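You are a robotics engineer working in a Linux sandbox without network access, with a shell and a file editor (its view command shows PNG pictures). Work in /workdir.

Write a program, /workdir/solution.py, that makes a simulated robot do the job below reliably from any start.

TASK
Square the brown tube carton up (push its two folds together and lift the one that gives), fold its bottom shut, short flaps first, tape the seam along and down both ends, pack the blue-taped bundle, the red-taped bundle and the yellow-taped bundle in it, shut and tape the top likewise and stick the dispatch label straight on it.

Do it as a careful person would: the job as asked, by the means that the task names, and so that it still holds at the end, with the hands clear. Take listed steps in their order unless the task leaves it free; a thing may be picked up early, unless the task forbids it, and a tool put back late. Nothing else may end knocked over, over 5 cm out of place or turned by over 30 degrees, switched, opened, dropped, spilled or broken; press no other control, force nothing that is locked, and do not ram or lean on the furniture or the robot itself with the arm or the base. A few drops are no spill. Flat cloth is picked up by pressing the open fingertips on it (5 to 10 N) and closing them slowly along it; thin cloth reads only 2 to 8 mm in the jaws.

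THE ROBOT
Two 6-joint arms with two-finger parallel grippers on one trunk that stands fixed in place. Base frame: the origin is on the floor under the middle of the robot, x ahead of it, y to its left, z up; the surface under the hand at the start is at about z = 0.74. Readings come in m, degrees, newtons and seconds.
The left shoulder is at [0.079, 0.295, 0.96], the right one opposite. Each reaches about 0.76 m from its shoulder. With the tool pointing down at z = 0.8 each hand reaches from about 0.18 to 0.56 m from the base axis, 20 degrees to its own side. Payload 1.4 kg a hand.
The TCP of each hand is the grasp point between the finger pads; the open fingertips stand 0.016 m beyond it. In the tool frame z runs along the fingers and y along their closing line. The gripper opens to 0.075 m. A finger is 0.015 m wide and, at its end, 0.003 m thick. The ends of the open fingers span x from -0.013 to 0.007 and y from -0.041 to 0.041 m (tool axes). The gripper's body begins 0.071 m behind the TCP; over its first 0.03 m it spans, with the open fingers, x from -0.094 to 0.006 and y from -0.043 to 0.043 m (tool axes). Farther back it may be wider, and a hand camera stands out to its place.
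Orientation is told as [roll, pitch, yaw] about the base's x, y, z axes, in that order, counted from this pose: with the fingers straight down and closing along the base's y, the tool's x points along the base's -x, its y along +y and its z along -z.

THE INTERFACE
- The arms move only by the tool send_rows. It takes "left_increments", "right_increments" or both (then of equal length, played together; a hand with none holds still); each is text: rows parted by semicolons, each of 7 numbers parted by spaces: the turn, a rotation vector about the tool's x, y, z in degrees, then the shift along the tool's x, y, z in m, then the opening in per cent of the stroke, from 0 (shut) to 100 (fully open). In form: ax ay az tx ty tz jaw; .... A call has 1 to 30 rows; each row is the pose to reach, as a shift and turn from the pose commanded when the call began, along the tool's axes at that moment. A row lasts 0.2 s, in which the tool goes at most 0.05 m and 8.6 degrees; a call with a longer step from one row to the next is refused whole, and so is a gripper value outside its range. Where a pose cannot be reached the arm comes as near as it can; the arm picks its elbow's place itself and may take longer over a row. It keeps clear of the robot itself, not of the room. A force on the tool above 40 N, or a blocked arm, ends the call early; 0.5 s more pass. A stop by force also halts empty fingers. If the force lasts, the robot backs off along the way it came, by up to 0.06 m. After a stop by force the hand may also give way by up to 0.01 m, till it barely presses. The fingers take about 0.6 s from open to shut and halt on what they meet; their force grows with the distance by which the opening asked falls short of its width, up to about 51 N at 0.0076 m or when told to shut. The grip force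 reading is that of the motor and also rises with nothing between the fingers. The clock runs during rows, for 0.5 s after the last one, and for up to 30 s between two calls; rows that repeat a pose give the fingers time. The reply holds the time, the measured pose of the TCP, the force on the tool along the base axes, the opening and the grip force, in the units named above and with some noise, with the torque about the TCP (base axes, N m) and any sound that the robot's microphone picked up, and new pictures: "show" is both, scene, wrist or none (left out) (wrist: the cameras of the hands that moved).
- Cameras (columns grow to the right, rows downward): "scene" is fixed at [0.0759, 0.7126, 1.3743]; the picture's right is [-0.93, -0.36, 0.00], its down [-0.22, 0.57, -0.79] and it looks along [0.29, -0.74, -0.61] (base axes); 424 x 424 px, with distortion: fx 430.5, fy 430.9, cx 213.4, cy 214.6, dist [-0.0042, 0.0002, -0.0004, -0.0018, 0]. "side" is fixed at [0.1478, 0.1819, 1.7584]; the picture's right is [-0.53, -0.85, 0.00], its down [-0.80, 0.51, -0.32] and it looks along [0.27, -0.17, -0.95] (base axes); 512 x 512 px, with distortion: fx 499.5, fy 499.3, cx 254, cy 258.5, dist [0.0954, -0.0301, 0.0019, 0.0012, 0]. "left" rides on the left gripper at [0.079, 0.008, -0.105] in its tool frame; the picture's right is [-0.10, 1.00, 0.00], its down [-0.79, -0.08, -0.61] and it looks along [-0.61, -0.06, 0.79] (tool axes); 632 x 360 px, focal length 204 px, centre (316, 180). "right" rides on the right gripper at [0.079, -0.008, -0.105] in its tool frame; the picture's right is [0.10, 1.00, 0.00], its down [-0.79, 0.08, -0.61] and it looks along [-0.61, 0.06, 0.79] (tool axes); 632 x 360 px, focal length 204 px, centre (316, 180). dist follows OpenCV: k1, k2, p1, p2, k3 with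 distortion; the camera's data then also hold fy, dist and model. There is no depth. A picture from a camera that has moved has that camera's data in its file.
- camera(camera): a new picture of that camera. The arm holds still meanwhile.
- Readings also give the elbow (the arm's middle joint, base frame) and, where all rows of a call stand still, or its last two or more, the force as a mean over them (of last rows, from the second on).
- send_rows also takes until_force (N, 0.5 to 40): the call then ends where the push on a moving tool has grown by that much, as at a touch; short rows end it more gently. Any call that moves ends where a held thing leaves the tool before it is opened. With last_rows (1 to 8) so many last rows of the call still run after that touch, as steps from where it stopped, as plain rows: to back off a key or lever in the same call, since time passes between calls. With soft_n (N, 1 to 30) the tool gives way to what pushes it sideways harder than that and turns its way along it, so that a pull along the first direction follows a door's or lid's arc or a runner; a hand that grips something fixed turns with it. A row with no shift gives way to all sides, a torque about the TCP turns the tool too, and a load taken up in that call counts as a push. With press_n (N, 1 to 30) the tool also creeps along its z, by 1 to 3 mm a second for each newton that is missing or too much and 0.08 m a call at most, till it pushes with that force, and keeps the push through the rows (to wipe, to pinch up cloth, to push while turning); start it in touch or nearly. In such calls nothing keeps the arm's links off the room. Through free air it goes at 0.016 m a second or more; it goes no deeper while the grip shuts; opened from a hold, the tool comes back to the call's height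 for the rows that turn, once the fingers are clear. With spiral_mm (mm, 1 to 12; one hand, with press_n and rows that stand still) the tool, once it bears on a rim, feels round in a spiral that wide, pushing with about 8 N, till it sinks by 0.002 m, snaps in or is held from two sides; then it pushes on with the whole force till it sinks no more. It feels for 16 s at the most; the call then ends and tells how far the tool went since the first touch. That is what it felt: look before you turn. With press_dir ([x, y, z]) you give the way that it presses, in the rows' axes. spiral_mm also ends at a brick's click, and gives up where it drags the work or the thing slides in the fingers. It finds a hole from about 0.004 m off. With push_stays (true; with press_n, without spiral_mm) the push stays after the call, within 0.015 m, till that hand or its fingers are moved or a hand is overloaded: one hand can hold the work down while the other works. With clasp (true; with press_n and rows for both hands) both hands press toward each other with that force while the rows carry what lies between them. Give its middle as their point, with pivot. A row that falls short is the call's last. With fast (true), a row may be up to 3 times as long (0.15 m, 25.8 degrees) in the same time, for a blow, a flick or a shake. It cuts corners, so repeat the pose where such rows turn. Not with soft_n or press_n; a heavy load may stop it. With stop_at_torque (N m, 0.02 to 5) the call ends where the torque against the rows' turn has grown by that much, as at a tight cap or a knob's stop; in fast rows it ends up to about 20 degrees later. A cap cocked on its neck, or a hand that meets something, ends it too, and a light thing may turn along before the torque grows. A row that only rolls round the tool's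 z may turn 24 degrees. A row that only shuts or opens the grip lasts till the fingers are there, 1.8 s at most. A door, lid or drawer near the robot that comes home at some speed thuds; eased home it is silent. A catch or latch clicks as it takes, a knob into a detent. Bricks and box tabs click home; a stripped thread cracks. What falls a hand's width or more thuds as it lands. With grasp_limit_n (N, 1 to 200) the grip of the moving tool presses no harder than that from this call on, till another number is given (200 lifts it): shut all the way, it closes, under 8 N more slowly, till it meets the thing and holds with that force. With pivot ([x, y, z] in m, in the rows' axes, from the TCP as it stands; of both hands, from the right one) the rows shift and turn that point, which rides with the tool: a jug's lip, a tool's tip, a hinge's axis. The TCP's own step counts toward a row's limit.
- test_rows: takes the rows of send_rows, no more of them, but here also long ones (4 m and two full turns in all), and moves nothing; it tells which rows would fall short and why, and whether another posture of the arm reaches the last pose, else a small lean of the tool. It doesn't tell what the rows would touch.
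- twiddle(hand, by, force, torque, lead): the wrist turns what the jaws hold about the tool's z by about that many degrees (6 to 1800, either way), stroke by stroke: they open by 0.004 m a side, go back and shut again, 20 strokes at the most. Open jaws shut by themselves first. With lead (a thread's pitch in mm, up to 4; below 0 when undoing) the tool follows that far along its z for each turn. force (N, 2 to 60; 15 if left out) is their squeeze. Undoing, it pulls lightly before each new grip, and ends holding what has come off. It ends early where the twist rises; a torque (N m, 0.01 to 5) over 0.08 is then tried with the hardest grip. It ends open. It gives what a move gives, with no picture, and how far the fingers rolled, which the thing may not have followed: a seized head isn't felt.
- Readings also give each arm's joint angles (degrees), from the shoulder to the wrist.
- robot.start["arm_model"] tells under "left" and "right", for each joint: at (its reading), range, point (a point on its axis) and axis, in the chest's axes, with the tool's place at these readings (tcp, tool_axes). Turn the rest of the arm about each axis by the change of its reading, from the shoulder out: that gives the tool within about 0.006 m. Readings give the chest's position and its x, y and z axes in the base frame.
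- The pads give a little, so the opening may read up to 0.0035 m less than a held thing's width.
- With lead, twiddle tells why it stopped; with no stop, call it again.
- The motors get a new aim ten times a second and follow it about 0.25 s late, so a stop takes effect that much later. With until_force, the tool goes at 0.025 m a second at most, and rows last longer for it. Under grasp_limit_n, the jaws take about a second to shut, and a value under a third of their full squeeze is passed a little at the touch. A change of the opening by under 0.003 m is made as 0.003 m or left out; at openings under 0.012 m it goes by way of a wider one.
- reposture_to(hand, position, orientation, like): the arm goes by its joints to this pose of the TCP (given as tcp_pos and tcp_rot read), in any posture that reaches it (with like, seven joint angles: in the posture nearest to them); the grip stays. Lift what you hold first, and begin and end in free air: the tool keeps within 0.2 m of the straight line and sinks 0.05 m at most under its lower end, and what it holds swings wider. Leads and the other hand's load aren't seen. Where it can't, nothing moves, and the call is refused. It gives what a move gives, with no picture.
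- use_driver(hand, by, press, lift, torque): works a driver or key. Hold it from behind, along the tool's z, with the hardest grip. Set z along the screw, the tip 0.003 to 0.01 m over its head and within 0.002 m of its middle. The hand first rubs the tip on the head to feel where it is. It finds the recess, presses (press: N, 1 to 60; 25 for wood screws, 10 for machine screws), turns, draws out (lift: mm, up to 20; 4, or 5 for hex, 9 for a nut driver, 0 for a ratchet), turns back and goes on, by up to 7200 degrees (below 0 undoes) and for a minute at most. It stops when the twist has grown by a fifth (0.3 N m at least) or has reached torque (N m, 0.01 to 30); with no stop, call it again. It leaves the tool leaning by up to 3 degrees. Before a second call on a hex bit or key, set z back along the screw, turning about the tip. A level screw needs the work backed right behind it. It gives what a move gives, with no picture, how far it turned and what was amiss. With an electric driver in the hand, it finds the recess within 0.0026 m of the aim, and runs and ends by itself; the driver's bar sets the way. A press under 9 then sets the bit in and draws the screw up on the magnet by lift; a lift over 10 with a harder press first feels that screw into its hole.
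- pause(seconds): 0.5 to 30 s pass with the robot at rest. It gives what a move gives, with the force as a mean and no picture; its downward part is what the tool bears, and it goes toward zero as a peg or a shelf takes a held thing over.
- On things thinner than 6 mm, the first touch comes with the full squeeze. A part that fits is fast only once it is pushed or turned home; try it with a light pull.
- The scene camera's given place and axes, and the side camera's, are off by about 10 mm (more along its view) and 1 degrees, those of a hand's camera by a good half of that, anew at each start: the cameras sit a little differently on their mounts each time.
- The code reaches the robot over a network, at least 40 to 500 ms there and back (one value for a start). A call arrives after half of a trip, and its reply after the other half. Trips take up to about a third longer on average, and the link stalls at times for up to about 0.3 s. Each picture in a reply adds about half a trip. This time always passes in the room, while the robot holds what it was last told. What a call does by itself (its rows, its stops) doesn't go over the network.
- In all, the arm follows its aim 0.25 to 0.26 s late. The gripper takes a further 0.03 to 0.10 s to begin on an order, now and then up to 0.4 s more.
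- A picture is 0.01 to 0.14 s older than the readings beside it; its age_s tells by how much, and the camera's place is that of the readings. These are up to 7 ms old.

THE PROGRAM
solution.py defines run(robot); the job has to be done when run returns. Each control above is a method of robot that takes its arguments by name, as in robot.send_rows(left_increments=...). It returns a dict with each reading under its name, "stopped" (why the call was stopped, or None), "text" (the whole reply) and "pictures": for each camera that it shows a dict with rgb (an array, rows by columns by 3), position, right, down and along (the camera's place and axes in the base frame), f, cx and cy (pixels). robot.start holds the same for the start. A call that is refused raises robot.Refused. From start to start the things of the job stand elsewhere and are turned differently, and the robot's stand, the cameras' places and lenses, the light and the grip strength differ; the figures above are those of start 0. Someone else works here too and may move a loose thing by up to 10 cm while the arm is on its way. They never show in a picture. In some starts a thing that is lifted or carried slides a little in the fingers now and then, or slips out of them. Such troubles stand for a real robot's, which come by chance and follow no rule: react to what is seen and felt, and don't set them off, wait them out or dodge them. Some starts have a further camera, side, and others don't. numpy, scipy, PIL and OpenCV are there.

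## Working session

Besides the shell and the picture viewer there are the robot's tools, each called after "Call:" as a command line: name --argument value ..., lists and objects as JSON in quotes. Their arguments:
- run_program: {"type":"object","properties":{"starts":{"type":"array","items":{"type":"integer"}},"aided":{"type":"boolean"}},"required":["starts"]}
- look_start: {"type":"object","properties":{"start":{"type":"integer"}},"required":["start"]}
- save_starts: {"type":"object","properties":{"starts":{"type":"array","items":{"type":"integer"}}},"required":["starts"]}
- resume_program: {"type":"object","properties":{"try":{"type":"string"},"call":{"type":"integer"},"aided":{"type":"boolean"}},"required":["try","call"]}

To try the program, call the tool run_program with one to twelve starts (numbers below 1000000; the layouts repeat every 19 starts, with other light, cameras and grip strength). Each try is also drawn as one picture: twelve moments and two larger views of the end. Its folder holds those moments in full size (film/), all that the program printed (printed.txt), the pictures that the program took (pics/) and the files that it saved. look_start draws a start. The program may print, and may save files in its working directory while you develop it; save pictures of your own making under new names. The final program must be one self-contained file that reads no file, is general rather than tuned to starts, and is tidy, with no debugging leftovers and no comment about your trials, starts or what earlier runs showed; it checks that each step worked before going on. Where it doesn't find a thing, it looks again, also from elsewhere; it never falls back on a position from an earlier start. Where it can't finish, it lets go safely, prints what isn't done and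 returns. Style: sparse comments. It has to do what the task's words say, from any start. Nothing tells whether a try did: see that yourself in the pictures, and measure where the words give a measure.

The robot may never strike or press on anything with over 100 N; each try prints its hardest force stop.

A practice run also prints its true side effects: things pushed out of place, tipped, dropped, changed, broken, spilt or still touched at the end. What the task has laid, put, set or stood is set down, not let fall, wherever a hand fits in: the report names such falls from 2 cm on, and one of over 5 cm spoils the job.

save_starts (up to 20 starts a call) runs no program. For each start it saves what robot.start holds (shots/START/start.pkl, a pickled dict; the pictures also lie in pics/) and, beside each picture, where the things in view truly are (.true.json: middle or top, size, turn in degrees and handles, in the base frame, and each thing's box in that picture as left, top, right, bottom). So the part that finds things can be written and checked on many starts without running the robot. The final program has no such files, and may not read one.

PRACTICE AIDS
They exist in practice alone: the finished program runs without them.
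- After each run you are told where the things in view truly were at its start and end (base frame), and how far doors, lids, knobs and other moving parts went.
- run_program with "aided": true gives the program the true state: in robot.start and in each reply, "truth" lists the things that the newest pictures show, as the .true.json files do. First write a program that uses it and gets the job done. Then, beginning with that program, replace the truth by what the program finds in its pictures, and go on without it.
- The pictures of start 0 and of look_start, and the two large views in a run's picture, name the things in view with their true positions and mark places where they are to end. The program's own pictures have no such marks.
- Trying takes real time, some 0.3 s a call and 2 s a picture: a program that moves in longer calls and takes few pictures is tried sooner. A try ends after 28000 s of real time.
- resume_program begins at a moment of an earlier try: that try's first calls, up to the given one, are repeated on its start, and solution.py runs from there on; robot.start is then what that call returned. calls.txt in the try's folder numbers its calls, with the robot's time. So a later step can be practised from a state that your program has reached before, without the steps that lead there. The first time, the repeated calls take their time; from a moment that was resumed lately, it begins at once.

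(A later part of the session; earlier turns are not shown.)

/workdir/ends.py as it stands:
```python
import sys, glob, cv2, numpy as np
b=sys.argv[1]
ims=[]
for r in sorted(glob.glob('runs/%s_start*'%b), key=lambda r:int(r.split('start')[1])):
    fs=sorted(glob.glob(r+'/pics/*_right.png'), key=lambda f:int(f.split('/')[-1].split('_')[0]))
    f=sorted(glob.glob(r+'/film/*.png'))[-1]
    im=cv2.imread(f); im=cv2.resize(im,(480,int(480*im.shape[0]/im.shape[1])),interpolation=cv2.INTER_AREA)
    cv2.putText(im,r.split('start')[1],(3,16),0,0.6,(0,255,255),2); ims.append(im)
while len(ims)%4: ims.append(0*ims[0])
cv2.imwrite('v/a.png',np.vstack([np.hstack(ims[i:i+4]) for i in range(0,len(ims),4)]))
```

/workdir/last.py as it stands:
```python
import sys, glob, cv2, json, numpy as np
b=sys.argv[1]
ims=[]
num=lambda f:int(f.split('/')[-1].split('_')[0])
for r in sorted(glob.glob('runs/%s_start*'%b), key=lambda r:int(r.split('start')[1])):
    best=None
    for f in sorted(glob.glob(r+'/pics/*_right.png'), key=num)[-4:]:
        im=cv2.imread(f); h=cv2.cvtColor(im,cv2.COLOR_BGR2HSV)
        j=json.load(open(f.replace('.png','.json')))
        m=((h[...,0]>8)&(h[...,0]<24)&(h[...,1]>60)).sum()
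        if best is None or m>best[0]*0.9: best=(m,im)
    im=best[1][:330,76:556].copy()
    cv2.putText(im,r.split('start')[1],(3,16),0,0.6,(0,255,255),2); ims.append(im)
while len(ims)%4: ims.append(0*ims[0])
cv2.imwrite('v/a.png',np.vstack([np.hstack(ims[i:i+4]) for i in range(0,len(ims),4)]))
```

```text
truly, at the start (base frame, m): brown tube carton middle [0.343, -0.011, 0.742], turned -71.0 degrees; blue-taped bundle middle [0.445, 0.186, 0.758], turned -94.0 degrees; brown tube carton inside top [0.301, -0.025, 0.823], turned -71.0 degrees; red-taped bundle middle [0.477, 0.265, 0.758], turned -89.0 degrees; yellow-taped bundle middle [0.498, 0.382, 0.758], turned 109.0 degrees; dispatch label middle [0.705, -0.185, 0.815], turned -101.0 degrees; brown tube carton left bottom flap middle [0.247, -0.001, 0.748], turned to 0.0 degrees (shut 90.0, open 0.0); brown tube carton front bottom flap middle [0.256, -0.04, 0.742], turned to 0.0 degrees (shut 90.0, open 0.0); brown tube carton left wall middle [0.33, 0.027, 0.748], turned to 2.0 degrees (shut 90.0, open 0.0); brown tube carton back bottom flap middle [0.308, -0.192, 0.751], turned to 0.0 degrees (shut 90.0, open 0.0); brown tube carton back wall middle [0.394, -0.162, 0.751], turned to 178.0 degrees (shut 90.0, open 0.0); brown tube carton left top flap middle [0.413, 0.055, 0.748], turned to 0.0 degrees (shut 90.0, open 0.0); brown tube carton front top flap middle [0.429, 0.019, 0.742], turned to 0.0 degrees (shut 90.0, open 0.0); brown tube carton back top flap middle [0.481, -0.133, 0.751], turned to 0.0 degrees (shut 90.0, open 0.0); nylon parts holder middle [0.022, 0.642, 0.756], turned 180.0 degrees; blue tape gun middle [0.443, -0.398, 0.769], turned 5.0 degrees
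truly, at the end (base frame, m): brown tube carton middle [0.328, -0.01, 0.792], turned 128.0 degrees; dispatch label middle [0.357, 0.018, 0.845], turned 37.0 degrees; blue tape gun middle [0.441, -0.398, 0.769], turned 5.0 degrees; brown tube carton right wall middle [0.318, 0.136, 0.792], turned to 89.7 degrees (shut 90.0, open 0.0); brown tube carton right top flap middle [0.343, 0.104, 0.839], turned to 89.8 degrees (shut 90.0, open 0.0); brown tube carton back top flap middle [0.425, 0.066, 0.843], turned to 90.1 degrees (shut 90.0, open 0.0); brown tube carton back wall middle [0.457, 0.091, 0.792], turned to 90.3 degrees (shut 90.0, open 0.0); brown tube carton front top flap middle [0.36, 0.015, 0.843], turned to 90.1 degrees (shut 90.0, open 0.0); fibre vane middle [0.022, 0.596, 0.755], turned 0.0 degrees; fibre vane middle [0.022, 0.63, 0.755], turned 0.0 degrees; brown tube carton left top flap middle [0.443, -0.024, 0.839], turned to 89.8 degrees (shut 90.0, open 0.0)
truly, parts that move: brown tube carton left bottom flap turns from 90 (shut) to 0 (open) degrees: 0 at the start, 0 to 133 on the way, 89.7 at the end; brown tube carton front bottom flap turns from 90 (shut) to 0 (open) degrees: 0 at the start, 0 to 90.3 on the way, 90 at the end; brown tube carton left wall turns from 90 (shut) to 0 (open) degrees: 2 at the start, 2 to 122.5 on the way, 89.7 at the end; brown tube carton back bottom flap turns from 90 (shut) to 0 (open) degrees: 0 at the start, -11.3 to 90.3 on the way, 90 at the end; brown tube carton back wall turns from 90 (shut) to 0 (open) degrees: 178 at the start, 57.5 to 178 on the way, 90.3 at the end; brown tube carton left top flap turns from 90 (shut) to 0 (open) degrees: 0 at the start, -2.7 to 105 on the way, 89.8 at the end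; brown tube carton front top flap turns from 90 (shut) to 0 (open) degrees: 0 at the start, -6.4 to 90.3 on the way, 90.1 at the end; brown tube carton back top flap turns from 90 (shut) to 0 (open) degrees: 0 at the start, -0.5 to 90.3 on the way, 90.1 at the end

start 119: the program ran to its end; ended at 1316 s after 760 calls; force stops 0; side effects: none; picture: runs/153_start119/film.png
truly, at the start (base frame, m): brown tube carton middle [0.46, -0.09, 0.742], turned -90.0 degrees; blue-taped bundle middle [0.435, 0.068, 0.758], turned 86.0 degrees; brown tube carton inside top [0.415, -0.09, 0.823], turned -90.0 degrees; red-taped bundle middle [0.426, 0.141, 0.758], turned -94.0 degrees; yellow-taped bundle middle [0.574, 0.281, 0.758], turned -51.0 degrees; dispatch label middle [0.685, -0.3, 0.815], turned -90.0 degrees; brown tube carton back bottom flap middle [0.369, -0.25, 0.751], turned to 0.0 degrees (shut 90.0, open 0.0); blue tape gun middle [0.493, -0.498, 0.769], turned 5.0 degrees; brown tube carton back wall middle [0.46, -0.25, 0.751], turned to 178.0 degrees (shut 90.0, open 0.0); brown tube carton back top flap middle [0.551, -0.25, 0.751], turned to 0.0 degrees (shut 90.0, open 0.0); leaflet middle [0.0, 0.799, 0.873], turned 0.0 degrees
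truly, at the end (base frame, m): brown tube carton middle [0.419, -0.094, 0.792], turned 151.0 degrees; dispatch label middle [0.437, -0.056, 0.845], turned -119.0 degrees; blue tape gun middle [0.494, -0.496, 0.769], turned 6.0 degrees; brown tube carton front top flap middle [0.438, -0.058, 0.843], turned to 90.1 degrees (shut 90.0, open 0.0); brown tube carton right wall middle [0.352, 0.037, 0.792], turned to 89.9 degrees (shut 90.0, open 0.0); brown tube carton right top flap middle [0.387, 0.017, 0.839], turned to 89.9 degrees (shut 90.0, open 0.0)
truly, parts that move: brown tube carton back bottom flap turns from 90 (shut) to 0 (open) degrees: 0 at the start, -8.2 to 90.3 on the way, 90 at the end; brown tube carton back wall turns from 90 (shut) to 0 (open) degrees: 178 at the start, 61 to 178 on the way, 90.1 at the end; brown tube carton back top flap turns from 90 (shut) to 0 (open) degrees: 0 at the start, -2.5 to 90.3 on the way, 90.1 at the end; brown tube carton front bottom flap turns from 90 (shut) to 0 (open) degrees: 0 at the start, -1.5 to 90.3 on the way, 90 at the end; brown tube carton left bottom flap turns from 90 (shut) to 0 (open) degrees: 0 at the start, -2.2 to 103.8 on the way, 89.7 at the end; brown tube carton left wall turns from 90 (shut) to 0 (open) degrees: 2 at the start, 2 to 119 on the way, 89.9 at the end; brown tube carton left top flap turns from 90 (shut) to 0 (open) degrees: 0 at the start, -4.7 to 104.5 on the way, 89.8 at the end; brown tube carton front top flap turns from 90 (shut) to 0 (open) degrees: 0 at the start, -4.9 to 90.3 on the way, 90.1 at the end

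start 120: the program ran to its end; ended at 1410 s after 773 calls; force stops 0; side effects: none; picture: runs/153_start120/film.png
truly, at the start (base frame, m): brown tube carton middle [0.383, -0.091, 0.742], turned -94.0 degrees; blue-taped bundle middle [0.542, -0.088, 0.758], turned 177.0 degrees; brown tube carton inside top [0.339, -0.088, 0.823], turned -94.0 degrees; red-taped bundle middle [0.422, 0.1, 0.758], turned -81.0 degrees; yellow-taped bundle middle [0.454, 0.2, 0.758], turned 86.0 degrees; dispatch label middle [0.641, -0.356, 0.815], turned -113.0 degrees; brown tube carton back wall middle [0.372, -0.251, 0.751], turned to 178.0 degrees (shut 90.0, open 0.0); brown tube carton back bottom flap middle [0.281, -0.244, 0.751], turned to 0.0 degrees (shut 90.0, open 0.0); brown tube carton back top flap middle [0.463, -0.257, 0.751], turned to 0.0 degrees (shut 90.0, open 0.0); brown tube carton front bottom flap middle [0.292, -0.085, 0.742], turned to 0.0 degrees (shut 90.0, open 0.0); brown tube carton left wall middle [0.386, -0.051, 0.748], turned to 2.0 degrees (shut 90.0, open 0.0); brown tube carton left bottom flap middle [0.299, -0.045, 0.748], turned to 0.0 degrees (shut 90.0, open 0.0); brown tube carton front top flap middle [0.474, -0.097, 0.742], turned to 0.0 degrees (shut 90.0, open 0.0); brown tube carton left top flap middle [0.473, -0.057, 0.748], turned to 0.0 degrees (shut 90.0, open 0.0); blue tape gun middle [0.393, -0.548, 0.769], turned 5.0 degrees; label feeder middle [0.665, -0.366, 0.777], turned -113.0 degrees
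truly, at the end (base frame, m): brown tube carton middle [0.372, -0.154, 0.792], turned 134.0 degrees; dispatch label middle [0.401, -0.125, 0.845], turned -135.0 degrees; blue tape gun middle [0.395, -0.546, 0.769], turned 5.0 degrees; brown tube carton front top flap middle [0.401, -0.125, 0.843], turned to 90.1 degrees (shut 90.0, open 0.0); brown tube carton left top flap middle [0.487, -0.155, 0.839], turned to 89.8 degrees (shut 90.0, open 0.0); brown tube carton left wall middle [0.515, -0.184, 0.792], turned to 89.8 degrees (shut 90.0, open 0.0); brown tube carton front bottom flap middle [0.401, -0.125, 0.742], turned to 90.0 degrees (shut 90.0, open 0.0); brown tube carton right top flap middle [0.374, -0.038, 0.839], turned to 89.8 degrees (shut 90.0, open 0.0); brown tube carton back top flap middle [0.46, -0.068, 0.843], turned to 90.1 degrees (shut 90.0, open 0.0); brown tube carton right wall middle [0.346, -0.009, 0.792], turned to 89.8 degrees (shut 90.0, open 0.0); label feeder middle [0.665, -0.366, 0.777], turned -113.0 degrees
truly, parts that move: brown tube carton back wall turns from 90 (shut) to 0 (open) degrees: 178 at the start, 61.6 to 178 on the way, 90.2 at the end; brown tube carton back bottom flap turns from 90 (shut) to 0 (open) degrees: 0 at the start, -11.1 to 90.3 on the way, 90 at the end; brown tube carton back top flap turns from 90 (shut) to 0 (open) degrees: 0 at the start, -0.8 to 90.3 on the way, 90.1 at the end; brown tube carton front bottom flap turns from 90 (shut) to 0 (open) degrees: 0 at the start, -0.2 to 90.3 on the way, 90 at the end; brown tube carton left wall turns from 90 (shut) to 0 (open) degrees: 2 at the start, 2 to 118.4 on the way, 89.8 at the end; brown tube carton left bottom flap turns from 90 (shut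) to 0 (open) degrees: 0 at the start, 0 to 129.9 on the way, 89.7 at the end; brown tube carton front top flap turns from 90 (shut) to 0 (open) degrees: 0 at the start, -4.6 to 90.3 on the way, 90.1 at the end; brown tube carton left top flap turns from 90 (shut) to 0 (open) degrees: 0 at the start, -2.5 to 103.3 on the way, 89.8 at the end

start 121: the program ran to its end; ended at 1460 s after 825 calls; force stops 0; side effects: none; picture: runs/153_start121/film.png
truly, at the start (base frame, m): brown tube carton middle [0.505, -0.138, 0.742], turned -95.0 degrees; blue-taped bundle middle [0.547, 0.083, 0.758], turned -86.0 degrees; brown tube carton inside top [0.461, -0.134, 0.823], turned -95.0 degrees; red-taped bundle middle [0.535, 0.157, 0.758], turned -92.0 degrees; yellow-taped bundle middle [0.539, 0.31, 0.758], turned 20.0 degrees; dispatch label middle [0.714, -0.306, 0.815], turned -117.0 degrees; blue tape gun middle [0.493, -0.498, 0.769], turned 5.0 degrees; brown tube carton right bottom flap middle [0.4, -0.329, 0.745], turned to -0.0 degrees (shut 90.0, open 0.0); slotted rotor middle [0.072, 0.614, 0.785], turned 0.0 degrees; nylon parts holder middle [0.072, 0.542, 0.756], turned 180.0 degrees; brown tube carton back bottom flap middle [0.4, -0.289, 0.751], turned to 0.0 degrees (shut 90.0, open 0.0); brown tube carton right wall middle [0.487, -0.338, 0.745], turned to 2.0 degrees (shut 90.0, open 0.0); brown tube carton back wall middle [0.49, -0.297, 0.751], turned to 178.0 degrees (shut 90.0, open 0.0); brown tube carton back top flap middle [0.581, -0.306, 0.751], turned to 0.0 degrees (shut 90.0, open 0.0)
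truly, at the end (base frame, m): brown tube carton middle [0.425, -0.124, 0.792], turned 148.0 degrees; dispatch label middle [0.442, -0.083, 0.845], turned -121.0 degrees; blue tape gun middle [0.493, -0.495, 0.769], turned 6.0 degrees; nylon parts holder middle [0.072, 0.542, 0.756], turned 180.0 degrees; slotted rotor middle [0.072, 0.614, 0.785], turned 0.0 degrees; brown tube carton front top flap middle [0.447, -0.09, 0.843], turned to 90.1 degrees (shut 90.0, open 0.0); brown tube carton left top flap middle [0.537, -0.098, 0.839], turned to 89.8 degrees (shut 90.0, open 0.0); brown tube carton right top flap middle [0.399, -0.012, 0.839], turned to 89.8 degrees (shut 90.0, open 0.0); brown tube carton front bottom flap middle [0.447, -0.09, 0.742], turned to 90.0 degrees (shut 90.0, open 0.0); brown tube carton left wall middle [0.572, -0.119, 0.792], turned to 89.8 degrees (shut 90.0, open 0.0)
truly, parts that move: brown tube carton right bottom flap turns from 90 (shut) to 0 (open) degrees: -0 at the start, -0.1 to 104.2 on the way, 89.7 at the end; brown tube carton back bottom flap turns from 90 (shut) to 0 (open) degrees: 0 at the start, -7.4 to 90.3 on the way, 90 at the end; brown tube carton right wall turns from 90 (shut) to 0 (open) degrees: 2 at the start, 2 to 119.5 on the way, 89.8 at the end; brown tube carton back wall turns from 90 (shut) to 0 (open) degrees: 178 at the start, 60.5 to 178 on the way, 90.2 at the end; brown tube carton back top flap turns from 90 (shut) to 0 (open) degrees: 0 at the start, -0.8 to 90.3 on the way, 90.1 at the end; brown tube carton front bottom flap turns from 90 (shut) to 0 (open) degrees: 0 at the start, -0.9 to 90.3 on the way, 90 at the end; brown tube carton left bottom flap turns from 90 (shut) to 0 (open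) degrees: 0 at the start, -0.2 to 129.5 on the way, 89.7 at the end; brown tube carton left wall turns from 90 (shut) to 0 (open) degrees: 2 at the start, 2 to 119.5 on the way, 89.8 at the end

start 122: the program ran to its end; ended at 1545 s after 904 calls; force stops 1, the hardest at 41 N; side effects: none; picture: runs/153_start122/film.png
truly, at the start (base frame, m): brown tube carton middle [0.302, 0.017, 0.742], turned -69.0 degrees; blue-taped bundle middle [0.514, 0.013, 0.758], turned 179.0 degrees; brown tube carton inside top [0.26, 0.001, 0.823], turned -69.0 degrees; red-taped bundle middle [0.318, 0.242, 0.758], turned -58.0 degrees; yellow-taped bundle middle [0.358, 0.366, 0.758], turned -95.0 degrees; dispatch label middle [0.572, -0.189, 0.815], turned -111.0 degrees; brown tube carton front bottom flap middle [0.217, -0.016, 0.742], turned to 0.0 degrees (shut 90.0, open 0.0); brown tube carton left bottom flap middle [0.206, 0.023, 0.748], turned to 0.0 degrees (shut 90.0, open 0.0); brown tube carton back bottom flap middle [0.275, -0.165, 0.751], turned to 0.0 degrees (shut 90.0, open 0.0); brown tube carton left wall middle [0.287, 0.055, 0.748], turned to 2.0 degrees (shut 90.0, open 0.0); brown tube carton back wall middle [0.36, -0.131, 0.751], turned to 178.0 degrees (shut 90.0, open 0.0); brown tube carton left top flap middle [0.369, 0.087, 0.748], turned to 0.0 degrees (shut 90.0, open 0.0); brown tube carton front top flap middle [0.387, 0.051, 0.742], turned to 0.0 degrees (shut 90.0, open 0.0); brown tube carton back top flap middle [0.445, -0.098, 0.751], turned to 0.0 degrees (shut 90.0, open 0.0); leaflet middle [0.674, 0.11, 0.873], turned -90.0 degrees; blue tape gun middle [0.343, -0.398, 0.769], turned 5.0 degrees
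truly, at the end (base frame, m): brown tube carton middle [0.386, -0.078, 0.792], turned 149.0 degrees; dispatch label middle [0.403, -0.043, 0.845], turned -123.0 degrees; blue tape gun middle [0.342, -0.398, 0.769], turned 5.0 degrees; brown tube carton right wall middle [0.325, 0.055, 0.792], turned to 89.9 degrees (shut 90.0, open 0.0); brown tube carton right top flap middle [0.36, 0.034, 0.839], turned to 89.8 degrees (shut 90.0, open 0.0); brown tube carton front top flap middle [0.408, -0.043, 0.843], turned to 90.1 degrees (shut 90.0, open 0.0); brown tube carton back top flap middle [0.45, 0.027, 0.843], turned to 90.1 degrees (shut 90.0, open 0.0); ball bearing middle [-0.005, 0.58, 0.744], turned 180.0 degrees; brown tube carton back wall middle [0.471, 0.062, 0.792], turned to 90.1 degrees (shut 90.0, open 0.0); label feeder middle [0.596, -0.199, 0.777], turned -111.0 degrees; brown tube carton left top flap middle [0.498, -0.05, 0.839], turned to 89.8 degrees (shut 90.0, open 0.0)
truly, parts that move: brown tube carton front bottom flap turns from 90 (shut) to 0 (open) degrees: 0 at the start, -1.9 to 90.3 on the way, 90 at the end; brown tube carton left bottom flap turns from 90 (shut) to 0 (open) degrees: 0 at the start, -1.7 to 126.7 on the way, 89.7 at the end; brown tube carton back bottom flap turns from 90 (shut) to 0 (open) degrees: 0 at the start, -15.7 to 90.3 on the way, 90 at the end; brown tube carton left wall turns from 90 (shut) to 0 (open) degrees: 2 at the start, 2 to 119.6 on the way, 89.9 at the end; brown tube carton back wall turns from 90 (shut) to 0 (open) degrees: 178 at the start, 60.4 to 178 on the way, 90.1 at the end; brown tube carton left top flap turns from 90 (shut) to 0 (open) degrees: 0 at the start, -1.5 to 103.5 on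 the way, 89.8 at the end; brown tube carton front top flap turns from 90 (shut) to 0 (open) degrees: 0 at the start, -3.9 to 90.3 on the way, 90.1 at the end; brown tube carton back top flap turns from 90 (shut) to 0 (open) degrees: 0 at the start, -1.4 to 90.3 on the way, 90.1 at the end

start 123: the program ran to its end; ended at 1536 s after 937 calls; force stops 0; side effects: none; picture: runs/153_start123/film.png
truly, at the start (base frame, m): brown tube carton middle [0.253, -0.202, 0.742], turned -90.0 degrees; blue-taped bundle middle [0.388, -0.02, 0.758], turned -97.0 degrees; brown tube carton inside top [0.208, -0.202, 0.823], turned -90.0 degrees; red-taped bundle middle [0.38, 0.065, 0.758], turned -90.0 degrees; yellow-taped bundle middle [0.444, 0.207, 0.758], turned 140.0 degrees; dispatch label middle [0.524, -0.435, 0.815], turned -92.0 degrees; brown tube carton front top flap middle [0.344, -0.203, 0.742], turned to 0.0 degrees (shut 90.0, open 0.0); brown tube carton left top flap middle [0.34, -0.162, 0.748], turned to 0.0 degrees (shut 90.0, open 0.0); brown tube carton back top flap middle [0.343, -0.362, 0.751], turned to 0.0 degrees (shut 90.0, open 0.0); brown tube carton left wall middle [0.253, -0.162, 0.748], turned to 2.0 degrees (shut 90.0, open 0.0); brown tube carton back wall middle [0.252, -0.362, 0.751], turned to 178.0 degrees (shut 90.0, open 0.0); brown tube carton front bottom flap middle [0.161, -0.202, 0.742], turned to 0.0 degrees (shut 90.0, open 0.0); brown tube carton left bottom flap middle [0.165, -0.162, 0.748], turned to 0.0 degrees (shut 90.0, open 0.0); brown tube carton back bottom flap middle [0.161, -0.362, 0.751], turned to 0.0 degrees (shut 90.0, open 0.0); label feeder middle [0.55, -0.436, 0.777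], turned -92.0 degrees; leaflet middle [0.648, -0.123, 0.873], turned -91.0 degrees
truly, at the end (base frame, m): brown tube carton middle [0.318, -0.187, 0.792], turned 123.0 degrees; dispatch label middle [0.347, -0.144, 0.845], turned 32.0 degrees; brown tube carton front top flap middle [0.353, -0.165, 0.843], turned to 90.2 degrees (shut 90.0, open 0.0); brown tube carton left top flap middle [0.431, -0.21, 0.839], turned to 89.9 degrees (shut 90.0, open 0.0); brown tube carton left wall middle [0.454, -0.244, 0.792], turned to 89.9 degrees (shut 90.0, open 0.0); blue tape gun middle [0.334, -0.601, 0.769], turned 4.0 degrees; brown tube carton back top flap middle [0.421, -0.119, 0.843], turned to 90.1 degrees (shut 90.0, open 0.0); label feeder middle [0.55, -0.436, 0.777], turned -92.0 degrees; brown tube carton right top flap middle [0.343, -0.074, 0.839], turned to 89.9 degrees (shut 90.0, open 0.0); brown tube carton back wall middle [0.456, -0.097, 0.792], turned to 90.1 degrees (shut 90.0, open 0.0); brown tube carton right wall middle [0.321, -0.04, 0.792], turned to 89.9 degrees (shut 90.0, open 0.0); slotted rotor middle [-0.078, 0.514, 0.785], turned 0.0 degrees
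truly, parts that move: brown tube carton front top flap turns from 90 (shut) to 0 (open) degrees: 0 at the start, -15.9 to 90.3 on the way, 90.2 at the end; brown tube carton left top flap turns from 90 (shut) to 0 (open) degrees: 0 at the start, -2.8 to 100.4 on the way, 89.9 at the end; brown tube carton back top flap turns from 90 (shut) to 0 (open) degrees: 0 at the start, -15.7 to 90.3 on the way, 90.1 at the end; brown tube carton left wall turns from 90 (shut) to 0 (open) degrees: 2 at the start, 2 to 120.5 on the way, 89.9 at the end; brown tube carton back wall turns from 90 (shut) to 0 (open) degrees: 178 at the start, 59.5 to 178 on the way, 90.1 at the end; brown tube carton front bottom flap turns from 90 (shut) to 0 (open) degrees: 0 at the start, -1.2 to 90.3 on the way, 90 at the end; brown tube carton left bottom flap turns from 90 (shut) to 0 (open) degrees: 0 at the start, 0 to 104.6 on the way, 89.7 at the end; brown tube carton back bottom flap turns from 90 (shut) to 0 (open) degrees: 0 at the start, -11.8 to 90.3 on the way, 90 at the end

start 124: the program ran to its end; ended at 1160 s after 571 calls; force stops 1, the hardest at 40 N; side effects: none; picture: runs/153_start124/film.png
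truly, at the start (base frame, m): brown tube carton middle [0.321, -0.119, 0.742], turned -99.0 degrees; blue-taped bundle middle [0.36, 0.103, 0.758], turned -88.0 degrees; brown tube carton inside top [0.277, -0.112, 0.823], turned -99.0 degrees; red-taped bundle middle [0.38, 0.165, 0.758], turned -90.0 degrees; yellow-taped bundle middle [0.323, 0.317, 0.758], turned -22.0 degrees; dispatch label middle [0.517, -0.321, 0.815], turned -99.0 degrees; brown tube carton front top flap middle [0.412, -0.134, 0.742], turned to 0.0 degrees (shut 90.0, open 0.0); brown tube carton left top flap middle [0.414, -0.094, 0.748], turned to 0.0 degrees (shut 90.0, open 0.0); brown tube carton left wall middle [0.328, -0.08, 0.748], turned to 2.0 degrees (shut 90.0, open 0.0); brown tube carton back top flap middle [0.386, -0.292, 0.751], turned to 0.0 degrees (shut 90.0, open 0.0); brown tube carton back wall middle [0.296, -0.277, 0.751], turned to 178.0 degrees (shut 90.0, open 0.0); brown tube carton front bottom flap middle [0.231, -0.105, 0.742], turned to 0.0 degrees (shut 90.0, open 0.0); brown tube carton left bottom flap middle [0.241, -0.066, 0.748], turned to 0.0 degrees (shut 90.0, open 0.0); brown tube carton back bottom flap middle [0.206, -0.263, 0.751], turned to 0.0 degrees (shut 90.0, open 0.0); label feeder middle [0.542, -0.325, 0.777], turned -99.0 degrees; leaflet middle [0.61, -0.017, 0.873], turned -92.0 degrees
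truly, at the end (base frame, m): brown tube carton middle [0.356, -0.026, 0.742], turned -28.0 degrees; blue-taped bundle middle [0.289, 0.572, 0.758], turned 21.0 degrees; brown tube carton inside top [0.335, -0.065, 0.823], turned -28.0 degrees; red-taped bundle middle [0.355, 0.624, 0.758], turned 20.0 degrees; yellow-taped bundle middle [0.425, 0.68, 0.758], turned -160.0 degrees; dispatch label middle [0.517, -0.321, 0.815], turned -99.0 degrees; blue tape gun middle [0.342, -0.496, 0.769], turned 7.0 degrees; brown tube carton left top flap middle [0.29, 0.109, 0.824], turned to -1.3 degrees (shut 90.0, open 0.0); label feeder middle [0.542, -0.325, 0.777], turned -99.0 degrees; brown tube carton back bottom flap middle [0.333, -0.071, 0.865], turned to 90.2 degrees (shut 90.0, open 0.0); brown tube carton right bottom flap middle [0.406, -0.106, 0.824], turned to 89.9 degrees (shut 90.0, open 0.0); brown tube carton back top flap middle [0.401, 0.054, 0.906], turned to -1.0 degrees (shut 90.0, open 0.0); ball bearing middle [-0.005, 0.48, 0.744], turned 180.0 degrees; brown tube carton back wall middle [0.357, -0.027, 0.905], turned to 90.6 degrees (shut 90.0, open 0.0); brown tube carton front bottom flap middle [0.332, -0.071, 0.782], turned to 90.1 degrees (shut 90.0, open 0.0); brown tube carton right wall middle [0.464, -0.084, 0.824], turned to 89.4 degrees (shut 90.0, open 0.0)
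truly, parts that move: brown tube carton front top flap turns from 90 (shut) to 0 (open) degrees: 0 at the start, -0.6 to 4.5 on the way, 4.4 at the end; brown tube carton left top flap turns from 90 (shut) to 0 (open) degrees: 0 at the start, -1.3 to 1.4 on the way, -1.3 at the end; brown tube carton left wall turns from 90 (shut) to 0 (open) degrees: 2 at the start, 2 to 120.6 on the way, 89.4 at the end; brown tube carton back top flap turns from 90 (shut) to 0 (open) degrees: 0 at the start, -1.1 to 3.7 on the way, -1 at the end; brown tube carton back wall turns from 90 (shut) to 0 (open) degrees: 178 at the start, 59.4 to 178 on the way, 90.6 at the end; brown tube carton front bottom flap turns from 90 (shut) to 0 (open) degrees: 0 at the start, -1.5 to 90.3 on the way, 90.1 at the end; brown tube carton left bottom flap turns from 90 (shut) to 0 (open) degrees: 0 at the start, 0 to 136.2 on the way, 89.9 at the end; brown tube carton back bottom flap turns from 90 (shut) to 0 (open) degrees: 0 at the start, -12.4 to 90.3 on the way, 90.2 at the end
Not done: turn the carton over; stand it top up; pack the bundles; shut and tape the top; stick the label on; put the tape gun back. Reason: the carton cannot be made out.

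start 125: the program ran to its end; ended at 1661 s after 895 calls; force stops 0; side effects: none; picture: runs/153_start125/film.png
truly, at the start (base frame, m): brown tube carton middle [0.424, 0.156, 0.742], turned -45.0 degrees; blue-taped bundle middle [0.343, 0.336, 0.758], turned -46.0 degrees; brown tube carton inside top [0.393, 0.124, 0.823], turned -45.0 degrees; red-taped bundle middle [0.293, 0.385, 0.758], turned -45.0 degrees; yellow-taped bundle middle [0.22, 0.469, 0.758], turned 139.0 degrees; dispatch label middle [0.732, 0.166, 0.815], turned -45.0 degrees; brown tube carton left bottom flap middle [0.334, 0.122, 0.748], turned to 0.0 degrees (shut 90.0, open 0.0); brown tube carton front bottom flap middle [0.36, 0.091, 0.742], turned to 0.0 degrees (shut 90.0, open 0.0); brown tube carton back bottom flap middle [0.473, -0.022, 0.751], turned to 0.0 degrees (shut 90.0, open 0.0); brown tube carton left top flap middle [0.458, 0.246, 0.748], turned to 0.0 degrees (shut 90.0, open 0.0); brown tube carton left wall middle [0.396, 0.184, 0.748], turned to 2.0 degrees (shut 90.0, open 0.0); brown tube carton front top flap middle [0.489, 0.22, 0.742], turned to 0.0 degrees (shut 90.0, open 0.0); brown tube carton back wall middle [0.537, 0.043, 0.751], turned to 178.0 degrees (shut 90.0, open 0.0); leaflet middle [0.611, 0.483, 0.873], turned -45.0 degrees; brown tube carton back top flap middle [0.602, 0.107, 0.751], turned to 0.0 degrees (shut 90.0, open 0.0)
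truly, at the end (base frame, m): brown tube carton middle [0.349, 0.043, 0.792], turned 139.0 degrees; dispatch label middle [0.395, 0.068, 0.845], turned -131.0 degrees; brown tube carton right top flap middle [0.34, 0.158, 0.839], turned to 89.9 degrees (shut 90.0, open 0.0); brown tube carton right wall middle [0.31, 0.185, 0.792], turned to 89.9 degrees (shut 90.0, open 0.0); brown tube carton back top flap middle [0.429, 0.137, 0.843], turned to 90.1 degrees (shut 90.0, open 0.0); brown tube carton back wall middle [0.455, 0.168, 0.792], turned to 90.1 degrees (shut 90.0, open 0.0); brown tube carton front top flap middle [0.375, 0.074, 0.843], turned to 90.2 degrees (shut 90.0, open 0.0); leaflet middle [0.611, 0.485, 0.873], turned -45.0 degrees; brown tube carton left top flap middle [0.464, 0.053, 0.839], turned to 89.9 degrees (shut 90.0, open 0.0); brown tube carton front bottom flap middle [0.375, 0.074, 0.742], turned to 90.0 degrees (shut 90.0, open 0.0)
truly, parts that move: brown tube carton left bottom flap turns from 90 (shut) to 0 (open) degrees: 0 at the start, 0 to 108.4 on the way, 89.7 at the end; brown tube carton front bottom flap turns from 90 (shut) to 0 (open) degrees: 0 at the start, -12.9 to 90.3 on the way, 90 at the end; brown tube carton back bottom flap turns from 90 (shut) to 0 (open) degrees: 0 at the start, -7 to 90.3 on the way, 90 at the end; brown tube carton left top flap turns from 90 (shut) to 0 (open) degrees: 0 at the start, -2.2 to 108.6 on the way, 89.9 at the end; brown tube carton left wall turns from 90 (shut) to 0 (open) degrees: 2 at the start, 2 to 122.5 on the way, 89.9 at the end; brown tube carton front top flap turns from 90 (shut) to 0 (open) degrees: 0 at the start, -15.6 to 90.3 on the way, 90.2 at the end;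 brown tube carton back wall turns from 90 (shut) to 0 (open) degrees: 178 at the start, 57.5 to 178 on the way, 90.1 at the end; brown tube carton back top flap turns from 90 (shut) to 0 (open) degrees: 0 at the start, -15.4 to 90.3 on the way, 90.1 at the end

start 126: the program ran to its end; ended at 1316 s after 741 calls; force stops 0; side effects: none; picture: runs/153_start126/film.png
truly, at the start (base frame, m): brown tube carton middle [0.259, -0.168, 0.742], turned -91.0 degrees; blue-taped bundle middle [0.517, -0.104, 0.758], turned -2.0 degrees; brown tube carton inside top [0.215, -0.167, 0.823], turned -91.0 degrees; red-taped bundle middle [0.27, 0.018, 0.758], turned 76.0 degrees; yellow-taped bundle middle [0.457, 0.207, 0.758], turned -115.0 degrees; dispatch label middle [0.5, -0.421, 0.815], turned -91.0 degrees; brown tube carton left wall middle [0.26, -0.128, 0.748], turned to 2.0 degrees (shut 90.0, open 0.0); brown tube carton back wall middle [0.257, -0.328, 0.751], turned to 178.0 degrees (shut 90.0, open 0.0); brown tube carton left top flap middle [0.347, -0.129, 0.748], turned to 0.0 degrees (shut 90.0, open 0.0); brown tube carton back top flap middle [0.348, -0.329, 0.751], turned to 0.0 degrees (shut 90.0, open 0.0); brown tube carton left bottom flap middle [0.172, -0.127, 0.748], turned to 0.0 degrees (shut 90.0, open 0.0); brown tube carton right wall middle [0.256, -0.368, 0.745], turned to 2.0 degrees (shut 90.0, open 0.0); brown tube carton back bottom flap middle [0.166, -0.326, 0.751], turned to 0.0 degrees (shut 90.0, open 0.0); brown tube carton right top flap middle [0.344, -0.369, 0.745], turned to -0.0 degrees (shut 90.0, open 0.0); brown tube carton right bottom flap middle [0.169, -0.367, 0.745], turned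 to -0.0 degrees (shut 90.0, open 0.0); brown tube carton front top flap middle [0.351, -0.169, 0.742], turned to 0.0 degrees (shut 90.0, open 0.0)
truly, at the end (base frame, m): brown tube carton middle [0.341, -0.202, 0.792], turned 126.0 degrees; dispatch label middle [0.367, -0.177, 0.845], turned -144.0 degrees; brown tube carton front top flap middle [0.374, -0.178, 0.843], turned to 90.2 degrees (shut 90.0, open 0.0); brown tube carton left top flap middle [0.454, -0.22, 0.839], turned to 89.9 degrees (shut 90.0, open 0.0); blue tape gun middle [0.341, -0.603, 0.769], turned 5.0 degrees; brown tube carton left wall middle [0.478, -0.253, 0.792], turned to 89.8 degrees (shut 90.0, open 0.0); label feeder middle [0.526, -0.422, 0.777], turned -91.0 degrees; brown tube carton back top flap middle [0.44, -0.13, 0.843], turned to 90.1 degrees (shut 90.0, open 0.0); brown tube carton right top flap middle [0.36, -0.088, 0.839], turned to 89.9 degrees (shut 90.0, open 0.0); brown tube carton right wall middle [0.336, -0.055, 0.792], turned to 89.8 degrees (shut 90.0, open 0.0); slotted rotor middle [-0.078, 0.514, 0.785], turned 0.0 degrees
truly, parts that move: brown tube carton left wall turns from 90 (shut) to 0 (open) degrees: 2 at the start, 2 to 120.1 on the way, 89.8 at the end; brown tube carton back wall turns from 90 (shut) to 0 (open) degrees: 178 at the start, 59.9 to 178 on the way, 90.2 at the end; brown tube carton left top flap turns from 90 (shut) to 0 (open) degrees: 0 at the start, -3.4 to 102.6 on the way, 89.9 at the end; brown tube carton back top flap turns from 90 (shut) to 0 (open) degrees: 0 at the start, -0.6 to 90.3 on the way, 90.1 at the end; brown tube carton left bottom flap turns from 90 (shut) to 0 (open) degrees: 0 at the start, 0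 to 109.3 on the way, 89.7 at the end; brown tube carton right wall turns from 90 (shut) to 0 (open) degrees: 2 at the start, 2 to 120.1 on the way, 89.8 at the end; brown tube carton back bottom flap turns from 90 (shut) to 0 (open) degrees: 0 at the start, -13 to 90.3 on the way, 90 at the end; brown tube carton right top flap turns from 90 (shut) to 0 (open) degrees: -0 at the start, -0 to 133.1 on the way, 89.9 at the end
```

```bash
cd /workdir; for d in runs/153_*; do echo "$d: $(cat $d/printed.txt | head -3)"; done; ./py ends.py 153; cp v/a.png v/ends153.png; ./py last.py 153; cp v/a.png v/last153.png; ls runs/153_start124; ls runs/153_start124/pics | tail -20
```

```text
runs/153_start115: 
runs/153_start116: 
runs/153_start117: 
runs/153_start118: 
runs/153_start119: 
runs/153_start120: 
runs/153_start121: 
runs/153_start122: 
runs/153_start123: 
runs/153_start124: Not done: turn the carton over; stand it top up; pack the bundles; shut and tape the top; stick the label on; put the tape gun back. Reason: the carton cannot be made out.
runs/153_start125: 
runs/153_start126: 
calls.txt
film
film.png
pics
printed.txt
solution.py
576_left.json
576_left.png
578_right.json
578_right.png
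579_scene.json
579_scene.png
580_side.json
580_side.png
586_right.json
586_right.png
587_scene.json
587_scene.png
588_side.json
588_side.png
598_right.json
598_right.png
599_scene.json
599_scene.png
600_side.json
600_side.png
```

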